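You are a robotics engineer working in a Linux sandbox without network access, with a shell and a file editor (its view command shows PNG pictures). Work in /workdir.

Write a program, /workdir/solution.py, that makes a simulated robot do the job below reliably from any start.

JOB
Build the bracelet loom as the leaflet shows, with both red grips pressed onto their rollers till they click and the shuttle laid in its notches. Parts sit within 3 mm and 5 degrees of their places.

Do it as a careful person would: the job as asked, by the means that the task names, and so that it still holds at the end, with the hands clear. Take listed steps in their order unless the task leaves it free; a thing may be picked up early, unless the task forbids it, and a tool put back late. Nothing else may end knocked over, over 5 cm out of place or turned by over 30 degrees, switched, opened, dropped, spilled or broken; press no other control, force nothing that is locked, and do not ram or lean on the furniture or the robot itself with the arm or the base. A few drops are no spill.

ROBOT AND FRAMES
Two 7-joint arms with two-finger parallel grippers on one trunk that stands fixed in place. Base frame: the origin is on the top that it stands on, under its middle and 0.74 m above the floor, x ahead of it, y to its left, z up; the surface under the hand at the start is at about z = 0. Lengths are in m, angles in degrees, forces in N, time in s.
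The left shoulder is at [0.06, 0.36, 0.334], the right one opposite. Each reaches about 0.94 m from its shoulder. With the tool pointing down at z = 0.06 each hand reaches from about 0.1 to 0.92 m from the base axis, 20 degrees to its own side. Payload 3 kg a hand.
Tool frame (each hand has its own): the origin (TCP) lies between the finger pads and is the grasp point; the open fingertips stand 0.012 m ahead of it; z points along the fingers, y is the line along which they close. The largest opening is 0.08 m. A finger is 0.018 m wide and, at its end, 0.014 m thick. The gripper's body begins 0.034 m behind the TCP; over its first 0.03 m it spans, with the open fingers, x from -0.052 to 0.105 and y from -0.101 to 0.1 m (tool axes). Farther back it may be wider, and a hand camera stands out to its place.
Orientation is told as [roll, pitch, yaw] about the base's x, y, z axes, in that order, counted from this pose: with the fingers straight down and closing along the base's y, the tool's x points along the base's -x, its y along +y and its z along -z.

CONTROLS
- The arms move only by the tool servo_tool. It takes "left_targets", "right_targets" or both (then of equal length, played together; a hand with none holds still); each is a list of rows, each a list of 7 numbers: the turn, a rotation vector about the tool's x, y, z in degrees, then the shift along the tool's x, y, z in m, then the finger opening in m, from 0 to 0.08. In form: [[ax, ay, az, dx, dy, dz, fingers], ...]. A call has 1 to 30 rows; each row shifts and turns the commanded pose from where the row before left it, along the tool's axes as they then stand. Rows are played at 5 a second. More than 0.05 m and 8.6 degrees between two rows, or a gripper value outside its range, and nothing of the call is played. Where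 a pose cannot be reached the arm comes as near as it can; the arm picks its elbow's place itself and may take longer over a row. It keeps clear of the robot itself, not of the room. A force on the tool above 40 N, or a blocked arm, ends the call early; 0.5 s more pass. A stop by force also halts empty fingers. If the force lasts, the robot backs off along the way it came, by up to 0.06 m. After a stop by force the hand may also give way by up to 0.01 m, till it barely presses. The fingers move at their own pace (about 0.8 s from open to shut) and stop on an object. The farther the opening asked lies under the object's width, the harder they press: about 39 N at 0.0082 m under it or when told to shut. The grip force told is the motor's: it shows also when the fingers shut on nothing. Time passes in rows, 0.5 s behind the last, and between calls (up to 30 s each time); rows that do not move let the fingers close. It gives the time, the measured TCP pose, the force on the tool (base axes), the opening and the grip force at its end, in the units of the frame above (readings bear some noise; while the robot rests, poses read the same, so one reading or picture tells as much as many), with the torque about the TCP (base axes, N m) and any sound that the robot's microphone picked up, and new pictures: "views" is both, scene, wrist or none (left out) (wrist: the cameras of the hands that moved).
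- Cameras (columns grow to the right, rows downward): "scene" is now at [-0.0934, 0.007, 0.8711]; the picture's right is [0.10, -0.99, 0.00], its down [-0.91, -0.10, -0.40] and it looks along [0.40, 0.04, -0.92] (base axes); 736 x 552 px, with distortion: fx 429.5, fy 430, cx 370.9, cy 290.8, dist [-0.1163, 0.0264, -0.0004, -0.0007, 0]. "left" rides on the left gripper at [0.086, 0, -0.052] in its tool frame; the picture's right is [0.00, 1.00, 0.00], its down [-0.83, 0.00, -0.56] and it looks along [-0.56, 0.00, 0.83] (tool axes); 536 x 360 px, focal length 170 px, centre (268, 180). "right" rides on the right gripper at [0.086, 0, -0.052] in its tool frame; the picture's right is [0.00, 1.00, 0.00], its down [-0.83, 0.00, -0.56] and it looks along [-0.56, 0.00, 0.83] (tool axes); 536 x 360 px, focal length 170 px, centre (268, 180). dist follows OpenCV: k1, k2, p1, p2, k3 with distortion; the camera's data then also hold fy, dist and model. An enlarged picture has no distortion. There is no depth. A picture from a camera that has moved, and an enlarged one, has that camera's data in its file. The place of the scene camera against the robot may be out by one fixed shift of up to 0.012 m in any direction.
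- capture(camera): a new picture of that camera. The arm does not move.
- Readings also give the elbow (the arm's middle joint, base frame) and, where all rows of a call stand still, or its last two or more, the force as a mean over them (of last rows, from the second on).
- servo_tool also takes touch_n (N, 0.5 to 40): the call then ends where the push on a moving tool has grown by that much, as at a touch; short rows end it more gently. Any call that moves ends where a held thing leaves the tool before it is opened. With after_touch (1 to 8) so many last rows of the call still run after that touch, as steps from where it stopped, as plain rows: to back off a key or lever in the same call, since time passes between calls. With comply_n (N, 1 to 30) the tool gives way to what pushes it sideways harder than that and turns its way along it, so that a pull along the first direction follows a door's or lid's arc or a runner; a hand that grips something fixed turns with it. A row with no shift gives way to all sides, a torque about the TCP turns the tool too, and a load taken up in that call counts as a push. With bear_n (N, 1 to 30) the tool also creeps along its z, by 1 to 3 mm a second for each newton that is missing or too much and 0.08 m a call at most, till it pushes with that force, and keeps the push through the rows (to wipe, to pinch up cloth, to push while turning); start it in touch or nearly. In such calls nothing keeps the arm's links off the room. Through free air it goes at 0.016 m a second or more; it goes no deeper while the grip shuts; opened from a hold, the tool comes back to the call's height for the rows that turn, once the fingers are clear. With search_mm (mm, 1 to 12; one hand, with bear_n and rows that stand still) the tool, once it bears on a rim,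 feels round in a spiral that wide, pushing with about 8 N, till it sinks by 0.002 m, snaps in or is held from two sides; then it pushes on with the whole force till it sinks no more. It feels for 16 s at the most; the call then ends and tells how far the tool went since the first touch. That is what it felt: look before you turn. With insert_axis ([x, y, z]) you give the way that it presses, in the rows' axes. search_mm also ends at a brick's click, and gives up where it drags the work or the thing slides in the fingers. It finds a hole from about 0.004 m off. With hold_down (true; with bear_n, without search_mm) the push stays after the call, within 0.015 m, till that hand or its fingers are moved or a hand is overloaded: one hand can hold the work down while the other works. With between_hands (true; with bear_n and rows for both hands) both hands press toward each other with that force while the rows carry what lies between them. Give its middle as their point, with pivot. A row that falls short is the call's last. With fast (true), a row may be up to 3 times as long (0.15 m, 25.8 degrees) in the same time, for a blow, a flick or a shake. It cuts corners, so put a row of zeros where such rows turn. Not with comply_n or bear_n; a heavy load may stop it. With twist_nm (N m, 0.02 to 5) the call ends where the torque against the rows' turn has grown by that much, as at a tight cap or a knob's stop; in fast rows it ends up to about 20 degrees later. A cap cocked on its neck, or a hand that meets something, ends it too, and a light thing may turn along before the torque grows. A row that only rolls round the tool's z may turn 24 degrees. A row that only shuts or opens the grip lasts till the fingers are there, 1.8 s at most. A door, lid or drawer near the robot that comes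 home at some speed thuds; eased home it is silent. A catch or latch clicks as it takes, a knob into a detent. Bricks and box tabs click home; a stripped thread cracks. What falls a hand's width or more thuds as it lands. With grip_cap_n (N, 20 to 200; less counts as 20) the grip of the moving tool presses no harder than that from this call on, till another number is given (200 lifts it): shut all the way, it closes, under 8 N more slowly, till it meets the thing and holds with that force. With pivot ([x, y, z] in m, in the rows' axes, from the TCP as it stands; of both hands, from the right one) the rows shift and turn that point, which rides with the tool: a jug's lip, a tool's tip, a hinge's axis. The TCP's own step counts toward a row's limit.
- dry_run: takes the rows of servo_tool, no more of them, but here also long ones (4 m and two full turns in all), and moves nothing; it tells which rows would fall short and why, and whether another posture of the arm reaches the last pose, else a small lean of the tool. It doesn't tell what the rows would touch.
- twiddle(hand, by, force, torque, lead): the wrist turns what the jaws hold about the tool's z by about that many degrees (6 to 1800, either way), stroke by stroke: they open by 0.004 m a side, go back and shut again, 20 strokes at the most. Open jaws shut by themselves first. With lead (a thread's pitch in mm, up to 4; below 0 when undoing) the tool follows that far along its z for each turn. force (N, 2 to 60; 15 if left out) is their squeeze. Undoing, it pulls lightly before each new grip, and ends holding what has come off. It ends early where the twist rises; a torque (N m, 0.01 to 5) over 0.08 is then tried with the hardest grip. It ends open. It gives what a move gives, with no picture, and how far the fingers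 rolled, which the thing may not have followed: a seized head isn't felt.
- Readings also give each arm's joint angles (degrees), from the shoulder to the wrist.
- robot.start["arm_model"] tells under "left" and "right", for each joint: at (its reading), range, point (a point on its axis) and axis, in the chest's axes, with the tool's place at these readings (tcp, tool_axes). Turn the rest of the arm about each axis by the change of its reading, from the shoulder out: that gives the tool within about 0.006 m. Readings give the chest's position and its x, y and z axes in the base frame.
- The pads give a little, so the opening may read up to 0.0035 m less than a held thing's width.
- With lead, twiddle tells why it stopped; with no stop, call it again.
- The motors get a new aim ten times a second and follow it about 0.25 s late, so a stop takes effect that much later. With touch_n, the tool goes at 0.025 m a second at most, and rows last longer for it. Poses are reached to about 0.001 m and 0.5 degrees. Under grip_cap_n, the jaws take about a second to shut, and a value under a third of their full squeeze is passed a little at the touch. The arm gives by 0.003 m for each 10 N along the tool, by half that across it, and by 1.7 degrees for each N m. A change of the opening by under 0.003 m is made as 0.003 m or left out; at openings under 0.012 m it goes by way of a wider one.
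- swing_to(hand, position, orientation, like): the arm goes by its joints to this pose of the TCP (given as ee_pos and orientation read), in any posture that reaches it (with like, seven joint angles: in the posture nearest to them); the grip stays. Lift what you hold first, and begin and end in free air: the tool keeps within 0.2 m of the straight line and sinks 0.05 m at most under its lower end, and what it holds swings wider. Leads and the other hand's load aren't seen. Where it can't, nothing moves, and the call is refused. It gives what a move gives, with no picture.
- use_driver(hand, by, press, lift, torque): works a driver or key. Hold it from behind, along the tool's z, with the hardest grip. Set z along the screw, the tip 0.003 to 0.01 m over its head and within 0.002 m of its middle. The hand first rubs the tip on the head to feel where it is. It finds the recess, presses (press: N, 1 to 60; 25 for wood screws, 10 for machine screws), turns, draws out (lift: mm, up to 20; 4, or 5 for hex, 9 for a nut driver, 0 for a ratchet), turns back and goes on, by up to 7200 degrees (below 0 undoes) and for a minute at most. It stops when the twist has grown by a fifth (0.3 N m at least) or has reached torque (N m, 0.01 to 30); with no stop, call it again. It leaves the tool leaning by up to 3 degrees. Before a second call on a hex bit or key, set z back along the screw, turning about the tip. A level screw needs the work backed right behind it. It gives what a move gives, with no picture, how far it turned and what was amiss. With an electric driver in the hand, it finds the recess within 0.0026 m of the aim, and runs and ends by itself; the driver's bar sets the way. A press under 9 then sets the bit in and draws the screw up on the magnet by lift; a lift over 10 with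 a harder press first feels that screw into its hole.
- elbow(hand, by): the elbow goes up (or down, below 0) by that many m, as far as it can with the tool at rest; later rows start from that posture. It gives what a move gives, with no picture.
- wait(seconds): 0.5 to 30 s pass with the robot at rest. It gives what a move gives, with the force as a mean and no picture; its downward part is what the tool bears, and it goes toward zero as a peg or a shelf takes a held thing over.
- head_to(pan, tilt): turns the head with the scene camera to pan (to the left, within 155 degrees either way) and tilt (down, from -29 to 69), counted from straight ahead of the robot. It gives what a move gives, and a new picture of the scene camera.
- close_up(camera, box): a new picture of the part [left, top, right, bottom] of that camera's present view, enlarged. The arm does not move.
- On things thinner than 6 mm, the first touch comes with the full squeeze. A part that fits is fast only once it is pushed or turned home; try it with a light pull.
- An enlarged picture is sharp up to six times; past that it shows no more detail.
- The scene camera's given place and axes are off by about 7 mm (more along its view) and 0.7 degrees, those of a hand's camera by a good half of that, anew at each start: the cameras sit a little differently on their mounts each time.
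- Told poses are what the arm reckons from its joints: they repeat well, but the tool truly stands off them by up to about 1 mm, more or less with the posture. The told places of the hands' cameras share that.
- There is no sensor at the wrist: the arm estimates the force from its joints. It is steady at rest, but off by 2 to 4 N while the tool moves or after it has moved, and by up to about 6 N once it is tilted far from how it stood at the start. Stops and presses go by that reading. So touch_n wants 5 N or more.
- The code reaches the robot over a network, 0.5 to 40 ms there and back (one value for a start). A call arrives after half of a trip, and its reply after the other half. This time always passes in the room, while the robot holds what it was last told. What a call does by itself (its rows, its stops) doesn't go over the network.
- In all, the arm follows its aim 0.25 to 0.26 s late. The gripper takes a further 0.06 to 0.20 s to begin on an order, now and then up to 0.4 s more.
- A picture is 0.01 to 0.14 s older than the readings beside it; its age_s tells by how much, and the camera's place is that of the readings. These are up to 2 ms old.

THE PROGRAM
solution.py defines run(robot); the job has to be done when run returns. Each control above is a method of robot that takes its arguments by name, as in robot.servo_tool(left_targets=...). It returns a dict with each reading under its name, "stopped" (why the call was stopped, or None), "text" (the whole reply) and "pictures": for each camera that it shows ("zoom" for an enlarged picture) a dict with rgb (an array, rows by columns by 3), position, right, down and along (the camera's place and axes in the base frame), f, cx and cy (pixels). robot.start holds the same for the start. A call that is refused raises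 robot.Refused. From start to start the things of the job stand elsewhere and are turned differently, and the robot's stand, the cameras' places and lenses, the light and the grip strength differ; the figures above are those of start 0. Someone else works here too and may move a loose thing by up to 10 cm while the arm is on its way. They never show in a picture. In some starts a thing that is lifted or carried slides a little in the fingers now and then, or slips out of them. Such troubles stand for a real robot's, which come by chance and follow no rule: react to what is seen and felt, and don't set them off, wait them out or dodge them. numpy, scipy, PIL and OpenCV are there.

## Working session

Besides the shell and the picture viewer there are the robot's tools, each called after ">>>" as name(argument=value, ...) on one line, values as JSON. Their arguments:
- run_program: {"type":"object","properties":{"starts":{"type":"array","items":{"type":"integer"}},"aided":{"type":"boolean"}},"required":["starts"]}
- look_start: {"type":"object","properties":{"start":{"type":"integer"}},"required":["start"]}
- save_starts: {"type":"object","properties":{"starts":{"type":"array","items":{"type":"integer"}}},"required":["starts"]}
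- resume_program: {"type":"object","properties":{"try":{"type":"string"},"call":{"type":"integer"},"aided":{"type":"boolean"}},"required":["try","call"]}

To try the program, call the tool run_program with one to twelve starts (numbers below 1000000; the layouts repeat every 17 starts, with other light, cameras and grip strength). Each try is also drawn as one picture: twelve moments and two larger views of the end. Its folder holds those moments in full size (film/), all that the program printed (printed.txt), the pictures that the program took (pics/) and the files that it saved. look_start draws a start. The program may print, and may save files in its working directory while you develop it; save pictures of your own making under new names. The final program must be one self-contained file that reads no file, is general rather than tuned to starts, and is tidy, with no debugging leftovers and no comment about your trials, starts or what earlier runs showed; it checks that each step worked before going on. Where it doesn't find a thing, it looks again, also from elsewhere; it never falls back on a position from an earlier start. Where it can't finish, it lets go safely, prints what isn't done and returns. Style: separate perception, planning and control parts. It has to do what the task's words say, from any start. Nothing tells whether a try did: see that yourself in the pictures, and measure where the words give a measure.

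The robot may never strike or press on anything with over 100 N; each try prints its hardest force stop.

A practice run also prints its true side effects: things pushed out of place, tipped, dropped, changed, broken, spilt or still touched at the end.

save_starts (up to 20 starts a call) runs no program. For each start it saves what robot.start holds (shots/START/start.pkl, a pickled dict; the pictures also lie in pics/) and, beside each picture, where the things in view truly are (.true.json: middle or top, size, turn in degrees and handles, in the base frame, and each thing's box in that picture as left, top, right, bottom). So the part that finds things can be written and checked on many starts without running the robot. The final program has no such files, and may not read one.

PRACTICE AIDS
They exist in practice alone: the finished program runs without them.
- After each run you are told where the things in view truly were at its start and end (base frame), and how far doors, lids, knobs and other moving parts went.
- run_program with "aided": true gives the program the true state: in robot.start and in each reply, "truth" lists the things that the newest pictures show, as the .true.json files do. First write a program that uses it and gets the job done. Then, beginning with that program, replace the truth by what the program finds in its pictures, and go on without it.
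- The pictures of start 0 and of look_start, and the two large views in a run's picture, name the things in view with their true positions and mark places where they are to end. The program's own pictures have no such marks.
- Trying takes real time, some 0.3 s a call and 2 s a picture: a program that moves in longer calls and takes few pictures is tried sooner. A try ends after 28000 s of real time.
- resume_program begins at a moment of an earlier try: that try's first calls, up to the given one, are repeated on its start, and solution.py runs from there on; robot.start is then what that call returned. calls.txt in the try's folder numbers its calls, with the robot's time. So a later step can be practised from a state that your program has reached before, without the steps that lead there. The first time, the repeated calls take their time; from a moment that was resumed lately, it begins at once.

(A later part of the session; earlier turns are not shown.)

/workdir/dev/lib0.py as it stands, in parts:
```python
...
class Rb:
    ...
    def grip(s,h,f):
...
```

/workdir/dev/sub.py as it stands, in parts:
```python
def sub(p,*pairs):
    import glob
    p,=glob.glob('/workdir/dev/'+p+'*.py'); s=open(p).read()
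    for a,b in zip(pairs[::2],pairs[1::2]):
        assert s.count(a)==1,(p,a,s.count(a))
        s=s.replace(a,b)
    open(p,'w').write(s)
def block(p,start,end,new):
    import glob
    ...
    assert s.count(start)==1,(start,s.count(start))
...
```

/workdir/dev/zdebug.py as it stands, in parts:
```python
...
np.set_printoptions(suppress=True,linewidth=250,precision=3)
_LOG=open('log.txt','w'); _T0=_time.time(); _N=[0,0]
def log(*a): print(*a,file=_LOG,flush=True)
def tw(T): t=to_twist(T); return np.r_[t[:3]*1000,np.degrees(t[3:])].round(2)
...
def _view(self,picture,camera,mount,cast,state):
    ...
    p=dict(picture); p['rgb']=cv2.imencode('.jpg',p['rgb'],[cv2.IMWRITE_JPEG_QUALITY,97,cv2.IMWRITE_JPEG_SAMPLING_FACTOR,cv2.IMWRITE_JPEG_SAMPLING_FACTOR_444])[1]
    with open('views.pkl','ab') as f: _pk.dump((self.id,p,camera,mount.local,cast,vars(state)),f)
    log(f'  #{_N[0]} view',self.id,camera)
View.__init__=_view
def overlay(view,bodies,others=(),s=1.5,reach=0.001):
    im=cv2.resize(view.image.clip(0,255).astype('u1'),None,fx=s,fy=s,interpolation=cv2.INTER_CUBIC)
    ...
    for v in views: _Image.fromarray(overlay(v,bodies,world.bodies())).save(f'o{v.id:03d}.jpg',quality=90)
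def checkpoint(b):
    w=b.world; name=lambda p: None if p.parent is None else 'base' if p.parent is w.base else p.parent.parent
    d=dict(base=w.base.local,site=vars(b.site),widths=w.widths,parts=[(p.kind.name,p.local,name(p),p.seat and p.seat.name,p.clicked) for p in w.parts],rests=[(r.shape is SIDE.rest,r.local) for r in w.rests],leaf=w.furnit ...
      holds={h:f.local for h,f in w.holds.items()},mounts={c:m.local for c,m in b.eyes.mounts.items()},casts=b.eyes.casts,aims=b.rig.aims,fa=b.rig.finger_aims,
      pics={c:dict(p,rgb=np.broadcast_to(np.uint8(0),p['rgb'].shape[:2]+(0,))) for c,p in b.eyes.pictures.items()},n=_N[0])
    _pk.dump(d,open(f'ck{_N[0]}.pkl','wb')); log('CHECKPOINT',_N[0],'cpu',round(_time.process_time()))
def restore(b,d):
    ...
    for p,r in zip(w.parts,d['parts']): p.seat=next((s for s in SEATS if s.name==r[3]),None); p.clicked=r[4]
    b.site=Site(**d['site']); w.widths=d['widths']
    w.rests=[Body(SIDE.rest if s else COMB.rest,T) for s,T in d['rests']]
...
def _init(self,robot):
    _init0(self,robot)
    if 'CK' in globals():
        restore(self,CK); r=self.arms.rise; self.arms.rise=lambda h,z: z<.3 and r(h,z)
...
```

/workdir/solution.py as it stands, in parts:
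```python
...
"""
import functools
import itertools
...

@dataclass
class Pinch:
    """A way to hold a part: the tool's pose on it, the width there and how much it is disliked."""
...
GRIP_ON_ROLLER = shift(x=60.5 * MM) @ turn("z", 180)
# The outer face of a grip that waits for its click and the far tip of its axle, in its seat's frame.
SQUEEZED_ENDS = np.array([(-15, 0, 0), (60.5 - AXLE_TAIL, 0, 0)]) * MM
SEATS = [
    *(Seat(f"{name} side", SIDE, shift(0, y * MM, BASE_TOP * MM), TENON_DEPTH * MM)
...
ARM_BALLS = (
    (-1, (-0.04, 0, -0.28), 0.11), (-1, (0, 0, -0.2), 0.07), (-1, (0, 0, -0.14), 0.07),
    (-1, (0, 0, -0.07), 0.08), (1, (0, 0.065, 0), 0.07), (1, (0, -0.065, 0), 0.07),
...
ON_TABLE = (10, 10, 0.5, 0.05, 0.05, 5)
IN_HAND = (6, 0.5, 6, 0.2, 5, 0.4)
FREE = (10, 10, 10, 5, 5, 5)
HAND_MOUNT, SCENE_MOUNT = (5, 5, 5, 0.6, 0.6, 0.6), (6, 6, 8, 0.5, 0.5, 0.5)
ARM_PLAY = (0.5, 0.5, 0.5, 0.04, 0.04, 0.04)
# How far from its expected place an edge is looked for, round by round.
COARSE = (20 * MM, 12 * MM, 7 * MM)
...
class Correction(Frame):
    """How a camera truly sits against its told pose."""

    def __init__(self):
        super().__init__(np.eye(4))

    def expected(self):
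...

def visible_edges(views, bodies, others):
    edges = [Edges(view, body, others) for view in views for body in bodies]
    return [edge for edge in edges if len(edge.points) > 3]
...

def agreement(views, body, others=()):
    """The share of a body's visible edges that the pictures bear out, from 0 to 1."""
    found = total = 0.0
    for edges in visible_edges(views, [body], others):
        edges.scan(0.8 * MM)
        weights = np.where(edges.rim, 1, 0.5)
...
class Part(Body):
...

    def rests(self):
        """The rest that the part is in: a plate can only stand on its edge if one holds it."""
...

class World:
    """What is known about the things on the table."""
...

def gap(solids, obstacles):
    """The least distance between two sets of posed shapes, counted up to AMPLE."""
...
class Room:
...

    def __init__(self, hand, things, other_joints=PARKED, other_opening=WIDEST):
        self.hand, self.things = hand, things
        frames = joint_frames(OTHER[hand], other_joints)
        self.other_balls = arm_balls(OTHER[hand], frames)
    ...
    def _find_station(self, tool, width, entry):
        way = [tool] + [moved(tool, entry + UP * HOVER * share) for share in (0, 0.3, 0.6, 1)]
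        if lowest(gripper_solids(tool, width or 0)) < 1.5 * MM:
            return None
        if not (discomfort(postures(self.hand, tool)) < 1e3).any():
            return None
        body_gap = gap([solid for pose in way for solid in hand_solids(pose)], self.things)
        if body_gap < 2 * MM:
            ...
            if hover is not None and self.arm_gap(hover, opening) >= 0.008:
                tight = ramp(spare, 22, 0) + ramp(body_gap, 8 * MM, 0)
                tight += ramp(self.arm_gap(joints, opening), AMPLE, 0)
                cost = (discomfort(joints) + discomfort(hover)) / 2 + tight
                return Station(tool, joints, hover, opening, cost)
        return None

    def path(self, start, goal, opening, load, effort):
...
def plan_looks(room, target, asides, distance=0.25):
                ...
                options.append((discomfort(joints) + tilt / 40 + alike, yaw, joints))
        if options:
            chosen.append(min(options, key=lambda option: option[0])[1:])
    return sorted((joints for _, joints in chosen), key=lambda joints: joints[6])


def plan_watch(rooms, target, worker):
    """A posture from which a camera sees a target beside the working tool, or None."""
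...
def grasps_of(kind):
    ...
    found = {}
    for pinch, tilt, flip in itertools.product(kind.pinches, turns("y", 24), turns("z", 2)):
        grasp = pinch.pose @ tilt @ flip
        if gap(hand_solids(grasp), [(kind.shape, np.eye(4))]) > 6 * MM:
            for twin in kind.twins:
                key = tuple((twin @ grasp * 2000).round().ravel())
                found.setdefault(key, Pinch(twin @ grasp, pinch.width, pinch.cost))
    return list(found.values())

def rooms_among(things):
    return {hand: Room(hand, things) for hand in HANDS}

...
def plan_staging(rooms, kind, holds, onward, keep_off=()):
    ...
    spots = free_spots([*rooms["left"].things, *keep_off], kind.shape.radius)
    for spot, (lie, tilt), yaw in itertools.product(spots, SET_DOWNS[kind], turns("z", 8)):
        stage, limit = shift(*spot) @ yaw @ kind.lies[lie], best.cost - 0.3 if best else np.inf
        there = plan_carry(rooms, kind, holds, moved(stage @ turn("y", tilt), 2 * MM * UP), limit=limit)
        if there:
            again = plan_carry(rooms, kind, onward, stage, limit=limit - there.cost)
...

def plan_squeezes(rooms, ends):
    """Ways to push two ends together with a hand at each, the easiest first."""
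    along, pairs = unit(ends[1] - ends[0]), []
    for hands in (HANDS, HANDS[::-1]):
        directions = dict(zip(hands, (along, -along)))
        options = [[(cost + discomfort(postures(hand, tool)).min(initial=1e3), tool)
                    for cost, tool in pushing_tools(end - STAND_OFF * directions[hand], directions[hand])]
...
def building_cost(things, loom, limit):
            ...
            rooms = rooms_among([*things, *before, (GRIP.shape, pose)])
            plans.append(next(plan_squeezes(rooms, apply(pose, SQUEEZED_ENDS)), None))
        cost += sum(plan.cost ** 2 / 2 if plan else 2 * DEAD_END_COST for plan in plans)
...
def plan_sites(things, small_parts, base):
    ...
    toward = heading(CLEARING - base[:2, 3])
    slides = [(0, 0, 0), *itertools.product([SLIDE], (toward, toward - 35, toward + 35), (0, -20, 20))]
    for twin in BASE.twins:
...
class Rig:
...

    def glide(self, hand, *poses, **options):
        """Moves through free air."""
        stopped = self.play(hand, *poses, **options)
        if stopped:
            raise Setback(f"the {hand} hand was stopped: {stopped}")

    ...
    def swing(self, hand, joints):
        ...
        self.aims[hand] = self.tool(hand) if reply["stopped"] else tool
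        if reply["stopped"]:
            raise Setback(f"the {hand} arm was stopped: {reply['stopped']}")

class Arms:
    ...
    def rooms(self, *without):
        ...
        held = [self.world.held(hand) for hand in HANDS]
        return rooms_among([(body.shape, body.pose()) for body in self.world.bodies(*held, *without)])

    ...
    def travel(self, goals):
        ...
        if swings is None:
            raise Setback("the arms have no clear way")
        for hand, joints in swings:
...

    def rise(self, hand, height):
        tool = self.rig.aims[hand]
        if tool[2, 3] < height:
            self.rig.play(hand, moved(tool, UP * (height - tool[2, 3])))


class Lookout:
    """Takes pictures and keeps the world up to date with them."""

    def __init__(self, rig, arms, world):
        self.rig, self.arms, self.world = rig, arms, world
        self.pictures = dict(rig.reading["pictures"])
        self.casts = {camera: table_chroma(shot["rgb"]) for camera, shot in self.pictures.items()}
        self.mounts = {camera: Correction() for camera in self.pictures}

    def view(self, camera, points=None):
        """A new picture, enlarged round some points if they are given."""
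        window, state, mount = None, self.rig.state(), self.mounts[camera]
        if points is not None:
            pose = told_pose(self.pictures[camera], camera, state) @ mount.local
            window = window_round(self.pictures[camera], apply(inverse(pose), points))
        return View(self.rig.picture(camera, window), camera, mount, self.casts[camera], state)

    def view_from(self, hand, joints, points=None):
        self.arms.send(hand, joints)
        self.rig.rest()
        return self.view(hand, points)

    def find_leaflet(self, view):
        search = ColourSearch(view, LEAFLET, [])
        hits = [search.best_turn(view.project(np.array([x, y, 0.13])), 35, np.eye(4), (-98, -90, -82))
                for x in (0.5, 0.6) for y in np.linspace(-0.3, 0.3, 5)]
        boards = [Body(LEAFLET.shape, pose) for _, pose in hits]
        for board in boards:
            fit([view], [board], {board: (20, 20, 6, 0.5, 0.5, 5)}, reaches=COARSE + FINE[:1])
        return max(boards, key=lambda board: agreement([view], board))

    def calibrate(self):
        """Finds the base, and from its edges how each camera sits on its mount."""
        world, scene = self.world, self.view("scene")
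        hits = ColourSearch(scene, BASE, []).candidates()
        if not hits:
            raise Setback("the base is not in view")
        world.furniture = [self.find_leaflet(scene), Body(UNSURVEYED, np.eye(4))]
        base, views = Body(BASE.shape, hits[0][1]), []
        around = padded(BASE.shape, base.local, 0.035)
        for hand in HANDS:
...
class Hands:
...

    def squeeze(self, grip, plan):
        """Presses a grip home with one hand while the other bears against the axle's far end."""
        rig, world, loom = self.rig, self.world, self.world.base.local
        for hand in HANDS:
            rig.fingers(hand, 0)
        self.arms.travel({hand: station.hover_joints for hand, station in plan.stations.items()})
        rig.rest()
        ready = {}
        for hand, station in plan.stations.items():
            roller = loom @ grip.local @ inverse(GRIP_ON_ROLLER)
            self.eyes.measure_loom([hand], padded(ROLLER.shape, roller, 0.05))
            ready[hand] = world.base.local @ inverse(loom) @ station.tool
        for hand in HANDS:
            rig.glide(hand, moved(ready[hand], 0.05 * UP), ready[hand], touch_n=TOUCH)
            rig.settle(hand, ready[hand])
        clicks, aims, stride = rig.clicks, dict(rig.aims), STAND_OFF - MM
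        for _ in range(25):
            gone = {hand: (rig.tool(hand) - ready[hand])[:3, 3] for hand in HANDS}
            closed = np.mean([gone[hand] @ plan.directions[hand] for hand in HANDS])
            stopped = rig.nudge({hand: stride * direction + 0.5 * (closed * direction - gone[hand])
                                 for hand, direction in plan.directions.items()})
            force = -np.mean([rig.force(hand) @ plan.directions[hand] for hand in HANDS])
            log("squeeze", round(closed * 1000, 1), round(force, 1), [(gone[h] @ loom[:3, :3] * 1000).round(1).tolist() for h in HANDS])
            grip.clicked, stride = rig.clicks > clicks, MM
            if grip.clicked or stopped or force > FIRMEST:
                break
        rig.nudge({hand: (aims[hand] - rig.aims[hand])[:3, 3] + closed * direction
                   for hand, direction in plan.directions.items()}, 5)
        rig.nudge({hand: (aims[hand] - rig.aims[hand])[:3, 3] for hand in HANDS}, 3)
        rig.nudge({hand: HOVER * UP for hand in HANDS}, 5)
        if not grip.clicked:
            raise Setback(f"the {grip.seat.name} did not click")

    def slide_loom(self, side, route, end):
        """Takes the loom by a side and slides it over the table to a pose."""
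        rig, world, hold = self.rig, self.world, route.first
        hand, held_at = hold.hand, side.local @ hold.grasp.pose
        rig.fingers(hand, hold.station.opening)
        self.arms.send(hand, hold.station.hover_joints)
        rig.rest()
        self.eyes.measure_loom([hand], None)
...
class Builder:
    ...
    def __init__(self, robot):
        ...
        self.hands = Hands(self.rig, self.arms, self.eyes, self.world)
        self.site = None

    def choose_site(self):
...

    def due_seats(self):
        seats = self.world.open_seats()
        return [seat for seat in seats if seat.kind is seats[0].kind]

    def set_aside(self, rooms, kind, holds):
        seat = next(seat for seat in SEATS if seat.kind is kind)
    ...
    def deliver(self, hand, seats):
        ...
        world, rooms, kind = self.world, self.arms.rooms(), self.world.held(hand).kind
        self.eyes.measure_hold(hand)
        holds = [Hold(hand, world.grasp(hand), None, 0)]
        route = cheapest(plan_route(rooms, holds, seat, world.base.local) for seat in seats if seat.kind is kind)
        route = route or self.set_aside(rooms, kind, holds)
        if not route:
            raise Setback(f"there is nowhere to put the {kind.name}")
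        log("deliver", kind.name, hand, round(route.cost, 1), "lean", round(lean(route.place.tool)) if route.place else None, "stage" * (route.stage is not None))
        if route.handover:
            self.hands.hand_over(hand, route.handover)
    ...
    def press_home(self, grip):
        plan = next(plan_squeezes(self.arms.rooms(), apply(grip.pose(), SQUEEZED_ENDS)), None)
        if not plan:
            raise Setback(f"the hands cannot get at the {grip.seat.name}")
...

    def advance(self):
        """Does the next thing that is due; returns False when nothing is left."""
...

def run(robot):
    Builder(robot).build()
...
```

```bash
cd /workdir; python - <<'E'
exec(open('dev/sub.py').read())
sub('p1b','(-1, (-0.04, 0, -0.28), 0.11), (-1, (0, 0, -0.2), 0.07)','(-1, (-0.04, 0, -0.28), 0.12), (-1, (0, 0, -0.2), 0.08)')
sub('p1_','''# The outer face of a grip that waits for its click and the far tip of its axle, in its seat's frame.
SQUEEZED_ENDS = np.array([(-15, 0, 0), (60.5 - AXLE_TAIL, 0, 0)]) * MM
''','')
sub('p2_','''IN_HAND = (6, 0.5, 6, 0.2, 5, 0.4)
FREE = (10, 10, 10, 5, 5, 5)
''','''FIRM_IN_HAND, SLID_IN_HAND = (1, 0.8, 1, 0.2, 0.5, 0.3), (10, 0.8, 10, 0.3, 15, 0.4)
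IN_SEAT, ON_AXLE = (1.5, 1, 1, 1.5, 1, 1), (4, 1, 1, 20, 1, 1)
FREE = (10, 10, 10, 10, 10, 10)
''','''ARM_PLAY = (0.5, 0.5, 0.5, 0.04, 0.04, 0.04)
''','''ARM_PLAY, CAMERA_PLAY = (0.5, 0.5, 0.5, 0.04, 0.04, 0.04), (2, 2, 2, 0.2, 0.2, 0.2)
''','''    """How a camera truly sits against its told pose."""

    def __init__(self):
        super().__init__(np.eye(4))
''','''    """How a camera or a held part truly sits against its reckoned pose."""

    def __init__(self, parent=None):
        super().__init__(np.eye(4), parent)
''','''def agreement(views, body, others=()):
    """The share of a body's visible edges that the pictures bear out, from 0 to 1."""''','''def agreement(views, bodies, others=()):
    """The share of the bodies' visible edges that the pictures bear out, from 0 to 1."""''','visible_edges(views, [body], others):\n        edges.scan(0.8','visible_edges(views, bodies, others):\n        edges.scan(0.8')
block('p2b','class World:',None,'''def sits_in(seat, pose):
    """True if a part at a pose in the loom's frame is in a seat; a grip need only be on its axle."""
    miss = to_twist(inverse(seat.pose) @ nearest_twin(seat.kind, pose, seat.pose))
    angle = np.degrees(np.linalg.norm(miss[4 if seat.kind in (ROLLER, GRIP) else 3:]))
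    if seat.kind is GRIP:
        return abs(miss[0]) < seat.depth and np.linalg.norm(miss[1:3]) < 5 * MM and angle < 25
    return np.linalg.norm(miss[:3]) < 2.7 * MM and angle < 4.5


class World:
    """What is known about the things on the table, and where a hand has got stuck."""

    def __init__(self):
        self.base = None
        self.parts, self.rests, self.furniture, self.snags = [], [], [], []
        self.holds = {hand: Correction(hand) for hand in HANDS}
        self.widths = {}

    def bodies(self, *without):
        everything = [self.base, *self.parts, *self.rests, *self.furniture]
        return [body for body in everything if body and body not in without]

    def loose(self, kind=None):
        return [part for part in self.parts if part.parent is None and kind in (None, part.kind)]

    def seated(self, kind=None):
        return [part for part in self.parts if part.seat and kind in (None, part.kind)]

    def held(self, hand):
        return next((part for part in self.parts if part.parent is self.holds[hand]), None)

    def missing(self):
        return [kind for kind, count in KIT
                for _ in range(count - sum(part.kind is kind for part in self.parts))]

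    def open_seats(self):
        return [seat for seat in SEATS if all(part.seat is not seat for part in self.parts)]

    def due_seats(self):
        seats = self.open_seats()
        return [seat for seat in seats if seat.kind is seats[0].kind]

    def in_hand(self, hand):
        """The pose of the held part in the tool's frame."""
        return self.holds[hand].local @ self.held(hand).local

    def grasp(self, hand):
        return Pinch(inverse(self.in_hand(hand)), self.widths[hand], 0)

    def add(self, part):
        self.parts.append(part)
        self.rests += part.rests()

    def forget(self, part):
        self.parts.remove(part)

    def grab(self, hand, part, in_hand, width):
        self.holds[hand].local, self.widths[hand] = np.eye(4), width
        part.parent, part.local, part.seat = self.holds[hand], in_hand, None

    def lay(self, part, pose):
        """Notes where a part has come to rest, which may be one of the due seats."""
        part.parent, part.local, part.seat = None, pose, None
        local = inverse(self.base.local) @ pose
        for seat in self.open_seats():
            if seat.kind is part.kind and sits_in(seat, local):
                short = min(0, (inverse(seat.pose) @ local)[0, 3]) if part.awaits_click() else 0
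                part.parent, part.local, part.seat = self.base, seat.pose @ shift(x=short), seat
        part.clicked &= part.seat is not None

    def fit_loom(self, views, reaches=FINE, without=None):
        """Fits the loom as the first view has it, and the other views to that; returns the agreement."""
        bodies = [self.base, *(part for part in self.seated() if part is not without)]
        self.base.local = levelled(self.base.local)
        spreads = {self.base: ON_TABLE} | {view.play: CAMERA_PLAY for view in views[1:]}
        fit(views, bodies, spreads, self.bodies(), reaches)
        return agreement(views, bodies, self.bodies())

    def _track(self, views, part, frame, steady, astray):
        """Fits a part as if it had stayed put and, unless that does well, as if it had moved.

        Returns the agreement, and whether a move explains the pictures clearly better.
        """
        start, trials = frame.expected(), []
        for spread, reaches in ((steady, FINE), (astray, FINE), (astray, COARSE + FINE)):
            frame.local = start
            fit(views, [part], {frame: spread}, self.bodies(), reaches)
            trials.append((agreement(views, [part], self.bodies()), spread is astray, frame.local))
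            if trials[-1][0] > 0.85:
                break
        log("track", part.kind.name, *[(round(float(t[0]), 2), tw(inverse(start) @ t[2])) for t in trials])
        score, has_moved, frame.local = max(trials, key=lambda trial: trial[0] - 0.12 * trial[1])
        return score, has_moved

    def fit_held(self, views, hand):
        """Fits how a part sits in a hand, where it may have slid; returns the agreement."""
        part = self.held(hand)
        score, has_slid = self._track(views, part, self.holds[hand], FIRM_IN_HAND, SLID_IN_HAND)
        if has_slid:
            log("SLID")
            self.grab(hand, part, self.in_hand(hand), self.widths[hand])
        return score

    def fit_seated(self, views, part):
        """The agreement and the fitted pose of a part that should be in its seat."""
        self.fit_loom(views, without=part)
        seated = part.local
        score, _ = self._track(views, part, part, ON_AXLE if part.kind in (ROLLER, GRIP) else IN_SEAT, FREE)
        pose, part.local = part.pose(), seated
        return score, pose

    def try_lying(self, view, kind, pose, others):
        """How well a part that lies about at a pose fits a view, and its fitted pose."""
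        footing, eye = Frame(shift(*pose[:2, 3])), view.pose()[:3, 3]
        part = Part(kind, inverse(footing.local) @ pose, footing)
        others = others + part.rests()
        depth_error = 6 * np.linalg.norm(pose[:3, 3] - eye) ** 2
        fit([view], [part], {footing: (10, 10, 0.3 + depth_error, 0.05, 0.05, 5)}, others)
        sight = part.pose()[:3, 3] - eye
        place = levelled(moved(footing.local, -sight * footing.local[2, 3] / sight[2]))
        return agreement([view], [part], others), place @ part.local

    def identify(self, view, kind, place, slack, others):
        """Score and pose of the best fit of a part that lies on the table near a place."""
        search, scale = ColourSearch(view, kind, others), view.scale(place)
        hits = [search.best_turn(view.project(place), int(slack * scale) + 2, lie) for lie in kind.lies]
        poses = [pose for score, pose in hits if score > max(hit[0] for hit in hits) - 0.2]
        poses += [search.slide(half_turned(kind.shape, pose), int(0.02 * scale))[1] for pose in poses
                  if mismatch(kind, pose, half_turned(kind.shape, pose))[1] > 1]
        return max((self.try_lying(view, kind, pose, others) for pose in poses), key=lambda t: t[0])
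''')
sub('p2b','''    def rests(self):''','''    def awaits_click(self):
        return self.kind is GRIP and not self.clicked

    def rests(self):''')
sub('p3','''def gap(solids, obstacles):''','''class Snag(Setback):
    """A step did not work because of where a hand went; another way may do better."""


def gap(solids, obstacles):''',
'''    def __init__(self, hand, things, other_joints=PARKED, other_opening=WIDEST):
        self.hand, self.things = hand, things
''','''    def __init__(self, hand, things, other_joints=PARKED, other_opening=WIDEST, snags=()):
        self.hand, self.things = hand, things
        self.snags = [tool for snagged, tool in snags if snagged == hand]
''',
'''        if lowest(gripper_solids(tool, width or 0)) < 1.5 * MM:
            return None
        if not (discomfort(postures(self.hand, tool)) < 1e3).any():
            return None
''','''        height = lowest(gripper_solids(tool, width or 0))
        if height < 1.5 * MM or not (discomfort(postures(self.hand, tool)) < 1e3).any():
            return None
''',
'''                tight = ramp(spare, 22, 0) + ramp(body_gap, 8 * MM, 0)
                tight += ramp(self.arm_gap(joints, opening), AMPLE, 0)
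                cost = (discomfort(joints) + discomfort(hover)) / 2 + tight
                return Station(tool, joints, hover, opening, cost)
        return None
''','''                tight = ramp(spare, 22, 0) + ramp(body_gap, 8 * MM, 0) + ramp(height, 3.5 * MM, 2 * MM)
                tight += 3 * ramp(self.arm_gap(joints, opening), AMPLE, 0.008) ** 2
                cost = (discomfort(joints) + discomfort(hover)) / 2 + tight + self.wariness(tool)
                return Station(tool, joints, hover, opening, cost)
        return None

    def wariness(self, tool):
        """A cost for going where the hand has got stuck before."""
        return sum(ramp(distance, 0.06, 0.02) * (1 + 2 * ramp(angle, 30, 0))
                   for distance, angle in (separation(tool, snag) for snag in self.snags))
''',
'''    for pinch, tilt, flip in itertools.product(kind.pinches, turns("y", 24), turns("z", 2)):
        grasp = pinch.pose @ tilt @ flip
''','''    for pinch, quarter, tilt, flip, back in itertools.product(
            kind.pinches, turns("y", 4), kind.tilts, turns("z", 2), kind.stand_backs):
        grasp = pinch.pose @ quarter @ turn("y", tilt) @ flip @ shift(z=-back * MM)
''','pinch.width, pinch.cost))','pinch.width, pinch.cost + back / 10))',
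'''def rooms_among(things):
    return {hand: Room(hand, things) for hand in HANDS}''','''def rooms_among(things, snags=()):
    return {hand: Room(hand, things, snags=snags) for hand in HANDS}''',
'''    for spot, (lie, tilt), yaw in itertools.product(spots, SET_DOWNS[kind], turns("z", 8)):
        stage, limit = shift(*spot) @ yaw @ kind.lies[lie], best.cost - 0.3 if best else np.inf
        there = plan_carry(rooms, kind, holds, moved(stage @ turn("y", tilt), 2 * MM * UP), limit=limit)
''','''    for lie, spot, yaw in itertools.product(kind.lies[1 if kind.rest else 0:], spots, turns("z", 8)):
        stage, limit = shift(*spot) @ yaw @ lie, best.cost - 0.3 if best else np.inf
        there = plan_carry(rooms, kind, holds, moved(stage, MM * UP), limit=limit)
''',
'''def plan_squeezes(rooms, ends):
    """Ways to push two ends together with a hand at each, the easiest first."""
''','''def plan_squeezes(rooms, grip, seat):
    """Ways to push a grip toward its seat and the axle's far tip against it, the easiest first."""
    ends = [apply(grip, (GRIP.shape.low[0] - MM, 0, 0)),
            apply(seat @ inverse(GRIP_ON_ROLLER), (AXLE_TAIL * MM, 0, 0))]
''','''[[(cost + discomfort(postures(hand, tool)).min(initial=1e3), tool)''','''[[(cost + discomfort(postures(hand, tool)).min(initial=1e3) + rooms[hand].wariness(tool), tool)''',
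'plan_squeezes(rooms, apply(pose, SQUEEZED_ENDS))','plan_squeezes(rooms, pose, pose)',
'(toward, toward - 35, toward + 35)','toward + np.array([0, -30, 30, -60, 60])')
block('p3','def plan_watch','@dataclass','''def plan_watch(rooms, points, worker):
    """A posture from which a camera sees points past the working tool and across it, or None."""
    options, target = [], points.mean(axis=0)
    for yaw, tilt, distance in itertools.product(range(-180, 180, 15), (-35, -20, -5), (0.3, 0.36)):
        tool = look_pose(target, yaw, tilt, distance)
        eye = (tool @ HAND_CAMERA)[:3, 3]
        hidden = np.any([shape.hides(apply(inverse(pose), eye), apply(inverse(pose), points))
                         for shape, pose in hand_solids(worker) + rooms[0].things], axis=0)
        options.append((10 * distance + 8 * hidden.mean() - 4 * abs(unit(target - eye) @ worker[:3, 1]), tool))
    for _, tool in sorted(options, key=lambda option: option[0]):
        joints = rooms[0].free_posture(tool)
        if joints is not None and all(room.arm_gap(joints, WIDEST) > 0.025 for room in rooms):
            return joints
    return None


''')
sub('p4','''    def glide(self, hand, *poses, **options):
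        """Moves through free air."""
        stopped = self.play(hand, *poses, **options)
        if stopped:
            raise Setback(''','''    def glide(self, hand, *poses, **options):
        """Moves through free air."""
        stopped = self.play(hand, *poses, **options)
        if stopped:
            raise Snag(''',
'''        if reply["stopped"]:
            raise Setback(f"the {hand} arm''','''        if reply["stopped"]:
            raise Snag(f"the {hand} arm''','raise Setback("the arms have no clear way")','raise Snag("the arms have no clear way")',
'''        return rooms_among([(body.shape, body.pose()) for body in self.world.bodies(*held, *without)])''',
'''        things = [(body.shape, body.pose()) for body in self.world.bodies(*held, *without)]
        return rooms_among(things, self.world.snags)''',
'''    def rise(self, hand, height):
        tool = self.rig.aims[hand]
        if tool[2, 3] < height:
            self.rig.play(hand, moved(tool, UP * (height - tool[2, 3])))
''','''    def rise(self, hand, height, **options):
        tool = self.rig.aims[hand]
        if tool[2, 3] < height:
            self.rig.play(hand, moved(tool, UP * (height - tool[2, 3])), **options)
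''')
block('p4','class Lookout:','    def squeeze(','''class Lookout:
    """Takes pictures and keeps the world up to date with them."""

    def __init__(self, rig, arms, world):
        self.rig, self.arms, self.world = rig, arms, world
        self.pictures = dict(rig.reading["pictures"])
        self.casts = {camera: table_chroma(shot["rgb"]) for camera, shot in self.pictures.items()}
        self.mounts = {camera: Correction() for camera in self.pictures}

    def view(self, camera, points=None):
        """A new picture, enlarged round some points if they are given."""
        window, state, mount = None, self.rig.state(), self.mounts[camera]
        if points is not None:
            pose = told_pose(self.pictures[camera], camera, state) @ mount.local
            window = window_round(self.pictures[camera], apply(inverse(pose), points))
        return View(self.rig.picture(camera, window), camera, mount, self.casts[camera], state)

    def views_of(self, points, asides, hands=HANDS):
        """Pictures of some points from each hand's camera, from one side for each aside."""
        views = []
        for hand in hands:
            for joints in plan_looks(self.arms.rooms()[hand], points.mean(axis=0), asides):
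                if not self.world.held(hand):
                    self.arms.send(hand, joints)
                    self.rig.rest()
                    views.append(self.view(hand, points))
        return views

    def find_leaflet(self, view):
        search = ColourSearch(view, LEAFLET, [])
        hits = [search.best_turn(view.project(np.array([x, y, 0.13])), 35, np.eye(4), (-98, -90, -82))
                for x in (0.5, 0.6) for y in np.linspace(-0.3, 0.3, 5)]
        boards = [Body(LEAFLET.shape, pose) for _, pose in hits]
        for board in boards:
            fit([view], [board], {board: (20, 20, 6, 0.5, 0.5, 5)}, reaches=COARSE + FINE[:1])
        return max(boards, key=lambda board: agreement([view], [board]))

    def calibrate(self):
        """Finds the base, and from its edges how each camera sits on its mount."""
        world, scene = self.world, self.view("scene")
        for mount in self.mounts.values():
            mount.local = np.eye(4)
        hits = ColourSearch(scene, BASE, []).candidates()
        if not hits:
            raise Setback("the base is not in view")
        world.furniture = [self.find_leaflet(scene), Body(UNSURVEYED, np.eye(4))]
        base = Body(BASE.shape, hits[0][1])
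        around = padded(BASE.shape, base.local, 0.035)
        views = self.views_of(around, (-0.12, 0.12, 0))
        self.arms.park()
        spreads = {base: (20, 20, 0.01, 0.01, 0.01, 5), **{self.mounts[h]: HAND_MOUNT for h in HANDS}}
        fit(views, [base], spreads, reaches=(30 * MM, *COARSE, *FINE[:2]))
        fit(views, [base], {**spreads, **{view.play: ARM_PLAY for view in views}})
        scene = self.view("scene", around)
        _, seen = ColourSearch(scene, BASE, []).slide(base.local, int(0.045 * scene.scale(around[0])))
        scene.mount.local = inverse(scene.told) @ moved(scene.pose(), (base.local - seen)[:3, 3])
        fit([scene], [base], {scene.mount: SCENE_MOUNT})
        scores = [agreement([view], [base]) for view in views + [scene]]
        log("cal", np.array(scores), tw(base.local), {c: tw(m.local) for c, m in self.mounts.items()})
        if len(views) < 4 or min(scores) < CONVINCING:
            raise Setback("the cameras do not agree on the base")
        world.base, world.furniture = base, [self.find_leaflet(self.view("scene"))]

    def anchor_scene_camera(self):
        """Trues the scene camera on the outermost parts, as the hands' cameras have them."""
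        world, anchors = self.world, [self.world.base]
        self.scan("scene")
        for hand, outermost in zip(HANDS, (max, min)) if world.loose() else ():
            part = outermost(world.loose(), key=lambda part: part.local[1, 3])
            if self.views_of(padded(part.shape, part.local, 0.02), (0,), [hand]):
                self.confirm(part, hand)
                anchors.append(part)
        self.arms.park()
        views = [self.view("scene", padded(body.shape, body.local, 0.02)) for body in anchors]
        spreads = {self.mounts["scene"]: SCENE_MOUNT} | dict.fromkeys(anchors, (0.3,) * 6)
        fit(views, anchors, spreads, world.bodies(), COARSE[1:] + FINE)
        log("anchored", tw(self.mounts["scene"].local), agreement(views, anchors, world.bodies()))
        world.parts, world.rests = [], []

    def find_loom(self):
        """Makes sure of where the loom stands; returns a view of it."""
        world, known = self.world, self.world.base.local

        def trial(pose, reaches):
            view, world.base.local = self.view("scene", padded(BASE.shape, pose, 0.06)), pose
            return world.fit_loom([view], reaches), world.base.local, view

        trials = [trial(known, FINE)]
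        if trials[0][0] < 0.7:
            for _, pose in ColourSearch(self.view("scene"), BASE, world.loose()).candidates(0.2)[:1]:
                trials += [trial(pose @ twin, COARSE + FINE) for twin in BASE.twins]
        score, pose, view = max(trials, key=lambda found: found[0] + 0.1 * (found is trials[0]))
        log("scene loom", [round(float(t[0]), 2) for t in trials], tw(inverse(known) @ pose))
        world.base.local = levelled(pose if score > CONVINCING else known)
        return view

    def check_seats(self, view):
        """Takes a closer look at each seated part that a view does not bear out."""
        for part in self.world.seated():
            self.inspect(part, [view])

    def inspect(self, part, views):
        """Checks that a part sits in its seat, in doubt from more sides; if not, it is loose again."""
        world, seat = self.world, part.seat
        score, pose = world.fit_seated(views, part)
        log("INSPECT", seat.name, [v.camera for v in views], round(score, 2), tw(inverse(world.base.local @ seat.pose) @ pose))
        if len(views) > 1: show(views, [part], world)
        if score < CONVINCING or not sits_in(seat, inverse(world.base.local) @ pose):
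            views = self.views_of(padded(part.shape, part.pose(), 0.04), (0, 0))
            self.arms.park()
            score, pose = world.fit_seated(views, part)
            log("EXAMINE", seat.name, round(score, 2), tw(inverse(world.base.local @ seat.pose) @ pose))
            show(views, [part], world)
        world.lay(part, pose)
        if score < CONVINCING:
            world.forget(part)
        if score < CONVINCING or not part.seat:
            raise Setback(f"the {seat.name} is not in its seat")

    def scan(self, camera):
        """Forgets the loose parts that have gone from their places and looks for the missing ones."""
        world, overview = self.world, self.view(camera)
        for part in world.loose() if camera == "scene" else ():
            if ColourSearch(overview, part.kind, world.bodies(part, *world.rests)).is_gone(part.local):
                log("gone", part.kind.name)
                world.forget(part)
        for kind in world.missing():
            others = world.bodies(*world.rests)
            for _, pose in ColourSearch(overview, kind, others).candidates()[:3]:
                close = self.view(camera, padded(kind.shape, pose, 0.02))
                score, pose = world.identify(close, kind, apply(pose, kind.shape.middle), 0.012, others)
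                log("found", kind.name, round(score, 2), tw(pose))
                if score > CONVINCING:
                    world.add(Part(kind, pose))
                    break

    def search(self):
        """Looks over the table with the hands' cameras for as long as a part is missing."""
        for x, y in SEARCH_PLACES:
            for hand in HANDS if y > 0 else HANDS[::-1]:
                looks = plan_looks(self.arms.rooms()[hand], np.array([x, y, 0]), (0,), 0.3)
                if looks and self.world.missing() and not self.world.held(hand):
                    self.arms.send(hand, looks[0])
                    self.rig.rest()
                    self.scan(hand)
                    break

    def survey(self):
        """Brings the world up to date with the arms out of the way."""
        self.arms.park()
        self.check_seats(self.find_loom())
        self.scan("scene")
        if self.world.missing():
            self.search()

    def confirm(self, part, hand):
        """Measures a loose part anew with a hand's camera."""
        world, kind, view = self.world, part.kind, self.view(hand, padded(part.shape, part.local, 0.025))
        score, pose = world.try_lying(view, kind, part.local, world.bodies(part))
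        log("confirm", part.kind.name, round(score, 2), tw(inverse(part.local) @ pose))
        if score < 0.7:
            middle = apply(part.local, part.shape.middle)
            other_score, other_pose = world.identify(view, kind, middle, 0.02, world.bodies(part, *world.rests))
            log("identified", round(other_score, 2), tw(inverse(part.local) @ nearest_twin(kind, other_pose, part.local)))
            if other_score > score + 0.1:
                score, pose = other_score, nearest_twin(kind, other_pose, part.local)
        part.local = pose
        show([view], [part], world)
        if score < CONVINCING:
            world.forget(part)
            raise Setback(f"the {kind.name} is not where it was")

    def measure_hold(self, hand, views=None):
        """Measures how a part sits in a hand; False if the pictures do not show it there."""
        world, part = self.world, self.world.held(hand)
        views = views or [self.view(hand, padded(part.shape, part.pose(self.rig.state().tools), 0.025))]
        score = world.fit_held(views, hand)
        show(views, [part, world.base, *world.seated()], world)
        return score > CONVINCING

    def measure_loom(self, cameras, points=None):
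        """Measures where the loom stands, as the first camera has it; returns the views."""
        world, known = self.world, self.world.base.local
        views = [self.view(camera, points) for camera in cameras]
        for reaches in (FINE, COARSE + FINE):
            score = world.fit_loom(views, reaches)
            log("loom", round(score, 2), "base", tw(inverse(levelled(known)) @ world.base.local), "play", tw(views[-1].play.local))
            if score > CONVINCING:
                return views
            world.base.local = known
        raise Setback("the loom is not where it was")


class Hands:
    """What the hands do with the parts."""

    def __init__(self, rig, arms, eyes, world):
        self.rig, self.arms, self.eyes, self.world = rig, arms, eyes, world

    def is_empty(self, hand):
        return self.rig.opening(hand) < 2.5 * MM

    @contextlib.contextmanager
    def _working_at(self, stations):
        """Notes the hands' stations if the work there meets a snag, unless a part has slipped out."""
        try:
            yield
        except Snag:
            if not any(self.world.held(hand) and self.is_empty(hand) for hand in HANDS):
                self.world.snags += [(hand, station.tool) for hand, station in stations.items()]
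            raise

    def _close_on(self, hand, tool, width):
        """Goes the last stretch to a tool pose and shuts the fingers on something of a width."""
        rig = self.rig
        rig.glide(hand, tool, touch_n=TOUCH)
        rig.settle(hand, tool)
        miss = to_twist(inverse(tool) @ rig.tool(hand)) * (1, 0, 1, 0, 1, 0)
        rig.fingers(hand, 0)
        if abs(rig.opening(hand) + MM - width) > 3.5 * MM:
            raise Snag(f"the {hand} fingers did not close on the part")
        return tool @ from_twist(miss)

    def _release(self, hand, opening):
        rig = self.rig
        rig.fingers(hand, opening)
        rig.glide(hand, moved(rig.aims[hand], HOVER * UP), stride=0.015)

    def take(self, part, hold):
        rig, hand, grasp = self.rig, hold.hand, hold.grasp
        with self._working_at({hand: hold.station}):
            rig.fingers(hand, hold.station.opening)
            self.arms.send(hand, hold.station.hover_joints)
            rig.rest()
            for height in (0.035, 0.033):
                self.eyes.confirm(part, hand)
                distance, angle = separation(part.local @ grasp.pose, hold.station.tool)
                if distance > 7 * MM or angle > 7:
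                    raise Setback(f"the {part.kind.name} has been moved")
                rig.settle(hand, moved(part.local @ grasp.pose, height * UP))
            tool = self._close_on(hand, part.local @ grasp.pose, grasp.width)
            aim = rig.aims[hand]
            if rig.play(hand, moved(aim, 0.02 * UP), touch_n=2 * TOUCH):
                rig.play(hand, aim, touch_n=TOUCH)
                raise Snag(f"the {part.kind.name} does not come along")
            self.world.grab(hand, part, inverse(tool) @ part.local, grasp.width)
            rig.glide(hand, moved(aim, HOVER * UP), stride=0.012)

    def put_down(self, hand, station, pose):
        rig = self.rig
        with self._working_at({hand: station}):
            self.arms.send(hand, station.hover_joints)
            rig.rest()
            self.eyes.measure_hold(hand)
            part = self.world.held(hand)
            tool = self._tool_for(hand, pose, station)
            rig.settle(hand, moved(tool, 0.012 * UP))
            rig.play(hand, moved(rig.aims[hand], -0.02 * UP), stride=MM, touch_n=TOUCH)
            log("put", tw(inverse(tool) @ rig.tool(hand)))
            self.world.lay(part, pose)
            self._release(hand, station.opening)

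    def let_go(self, hand):
        """Lays whatever a hand holds on a free spot of the table, by touch alone."""
        rig, part = self.rig, self.world.held(hand)
        joints = plan_let_go(self.arms.rooms()[hand], part.shape.radius)
        if joints is None:
            raise Setback(f"there is no room to put the {part.kind.name} down")
        self.arms.send(hand, joints)
        rig.play(hand, moved(rig.aims[hand], -rig.aims[hand][2, 3] * UP), stride=3 * MM, touch_n=TOUCH)
        self.world.forget(part)
        self._release(hand, WIDEST)

    def hand_over(self, giver, plan):
        rig, world, taker, part = self.rig, self.world, OTHER[giver], self.world.held(giver)
        planned = world.in_hand(giver)
        rig.fingers(taker, min(WIDEST, plan.grasp.width + HANDOVER_SPARE))
        self.arms.travel(plan.postures)
        rig.rest()
        seen = self.eyes.measure_hold(giver)
        if not seen or separation(planned @ plan.grasp.pose, world.in_hand(giver) @ plan.grasp.pose)[0] > 4 * MM:
            raise Setback(f"the {part.kind.name} has slid in the fingers")
        pose, leaver = part.pose(rig.state().tools), taker
        try:
            tool = self._close_on(taker, pose @ plan.grasp.pose, plan.grasp.width)
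            world.grab(taker, part, inverse(tool) @ pose, plan.grasp.width)
            leaver = giver
        finally:
            rig.fingers(leaver, rig.finger_aims[leaver] or min(WIDEST, rig.opening(leaver) + HANDOVER_SPARE))
            rig.play(leaver, rig.aims[leaver] @ shift(z=-HANDOVER_STROKE), stride=0.012)

    def _tool_for(self, hand, pose, station):
        """The tool pose that puts the held part at a pose, if that is still near the planned one."""
        in_hand, kind = self.world.in_hand(hand), self.world.held(hand).kind
        tool = nearest_twin(kind, pose, station.tool @ in_hand) @ inverse(in_hand)
        distance, angle = separation(tool, station.tool)
        if distance > 7 * MM or angle > 4:
            raise Setback(f"the {kind.name} has slid in the fingers or its place has moved")
        return tool

    def _watcher(self, hand, seat, station):
        """A posture in which the other hand's camera watches the work, else the parked one."""
        loom = self.world.base.local
        rooms = [self.arms.room(OTHER[hand], self.world.held(hand), other_joints=joints)
                 for joints in (station.joints, station.hover_joints)]
        outside = -seat.depth * seat.way_in(loom)
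        points = apply(loom @ seat.pose, seat.kind.shape.probes) + outside
        joints = plan_watch(rooms, points, moved(station.tool, outside))
        return PARKED if joints is None else joints

    def _poise(self, hand, seat, station, cameras):
        """Lines the held part up just outside its seat; returns the tool's pose once it is in."""
        rig, world, part = self.rig, self.world, self.world.held(hand)
        for clearance in (0.012, 0.003, 0.002):
            poses = world.base.local @ seat.pose, part.pose(rig.state().tools)
            points = np.vstack([padded(part.shape, pose, 0.03) for pose in poses])
            if not self.eyes.measure_hold(hand, self.eyes.measure_loom(cameras, points)):
                raise Setback(f"the {part.kind.name} is not seen in the hand")
            tool = self._tool_for(hand, world.base.local @ seat.pose, station)
            outside = moved(tool, -(seat.depth + clearance) * seat.way_in(world.base.local))
            if separation(rig.aims[hand], outside)[0] > 5 * MM:
                rig.glide(hand, outside, touch_n=1.5 * TOUCH)
            rig.settle(hand, outside)
        return tool

    def _feel_in(self, hand, tool):
        """Lowers the held part until it bears, feeling for the way in; True if it got home."""
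        rig = self.rig

        def left():
            return rig.tool(hand)[2, 3] - tool[2, 3]

        for _ in range(3):
            before = left()
            rig.play(hand, moved(rig.aims[hand], -(before + 3.5 * MM) * UP), stride=2 * MM, touch_n=TOUCH)
            log("felt", round(left() * 1000, 2), tw(inverse(tool) @ rig.tool(hand)))
            if left() > HOME and not self.is_empty(hand):
                rig.play(hand, rig.aims[hand], rig.aims[hand], bear_n=10, search_mm=3,
                         insert_axis=(-rig.aims[hand][2, :3]).tolist())
                log("searched", round(left() * 1000, 2), tw(inverse(tool) @ rig.tool(hand)))
            if left() < HOME or left() > before - MM or self.is_empty(hand):
                break
        return left() < HOME

    def _slip_on(self, hand, seat, tool, cameras):
        """Slides a held grip onto its axle; True if it went on rather than shoved the loom."""
        rig, world, loom = self.rig, self.world, self.world.base.local
        direction = seat.way_in(loom)
        stroke = (tool - rig.tool(hand))[:3, 3] @ direction - 1.5 * MM
        rig.play(hand, moved(rig.aims[hand], stroke * direction), stride=2 * MM, touch_n=TOUCH)
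        self.eyes.measure_loom(cameras, padded(GRIP.shape, loom @ seat.pose, 0.05))
        miss = world.held(hand).pose(rig.state().tools) - world.base.local @ seat.pose
        log("slipped", miss[:3, 3] @ loom[:3, :3] * 1000)
        return np.linalg.norm(miss[:3, 3]) < 4.5 * MM

    def insert(self, hand, seat, station):
        rig, world, part = self.rig, self.world, self.world.held(hand)
        watcher, is_in = self._watcher(hand, seat, station), False
        cameras = [hand] if watcher is PARKED else [hand, OTHER[hand]]
        with self._working_at({hand: station}):
            rig.fingers(OTHER[hand], WIDEST)
            self.arms.travel({hand: station.hover_joints, OTHER[hand]: watcher})
            rig.rest()
            tool = self._poise(hand, seat, station, cameras)
            outside = moved(rig.aims[hand], -0.01 * seat.way_in(world.base.local))
            try:
                is_in = self._slip_on(hand, seat, tool, cameras) if seat.kind is GRIP else self._feel_in(hand, tool)
            finally:
                if not is_in:
                    rig.play(hand, outside, touch_n=2 * TOUCH)
            if not is_in:
                raise Snag(f"the {seat.name} does not go in")
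        world.lay(part, world.base.local @ seat.pose)
        self._release(hand, station.opening)
        rig.rest()
        self.eyes.inspect(part, self.eyes.measure_loom(cameras, padded(part.shape, part.pose(), 0.03)))

''')
block('p4','    def squeeze(',None,'''    def squeeze(self, grip, plan):
        """Presses a grip home with one hand while the other bears against the axle's far end."""
        rig, world, loom, ready = self.rig, self.world, self.world.base.local, {}
        roller = padded(ROLLER.shape, loom @ grip.seat.pose @ inverse(GRIP_ON_ROLLER), 0.05)
        with self._working_at(plan.stations):
            for hand in HANDS:
                rig.fingers(hand, 0)
            self.arms.travel({hand: station.hover_joints for hand, station in plan.stations.items()})
            rig.rest()
            for hand, station in plan.stations.items():
                self.eyes.measure_loom([hand, OTHER[hand]], roller)
                ready[hand] = world.base.local @ inverse(loom) @ station.tool
            for hand in HANDS:
                rig.glide(hand, moved(ready[hand], 0.05 * UP), ready[hand], touch_n=TOUCH)
                rig.settle(hand, ready[hand])
            grip.clicked = self._press_together(ready, plan.directions)
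            rig.nudge({hand: HOVER * UP for hand in HANDS}, 5)
            world.lay(grip, world.base.local @ grip.seat.pose)
            if not grip.clicked:
                raise Snag(f"the {grip.seat.name} did not click")

    def _press_together(self, starts, directions):
        """Closes both hands in evenly, until there is a click, and draws them back; True if it came."""
        rig = self.rig
        clicks, aims, stride = rig.clicks, dict(rig.aims), STAND_OFF - MM
        for _ in range(25):
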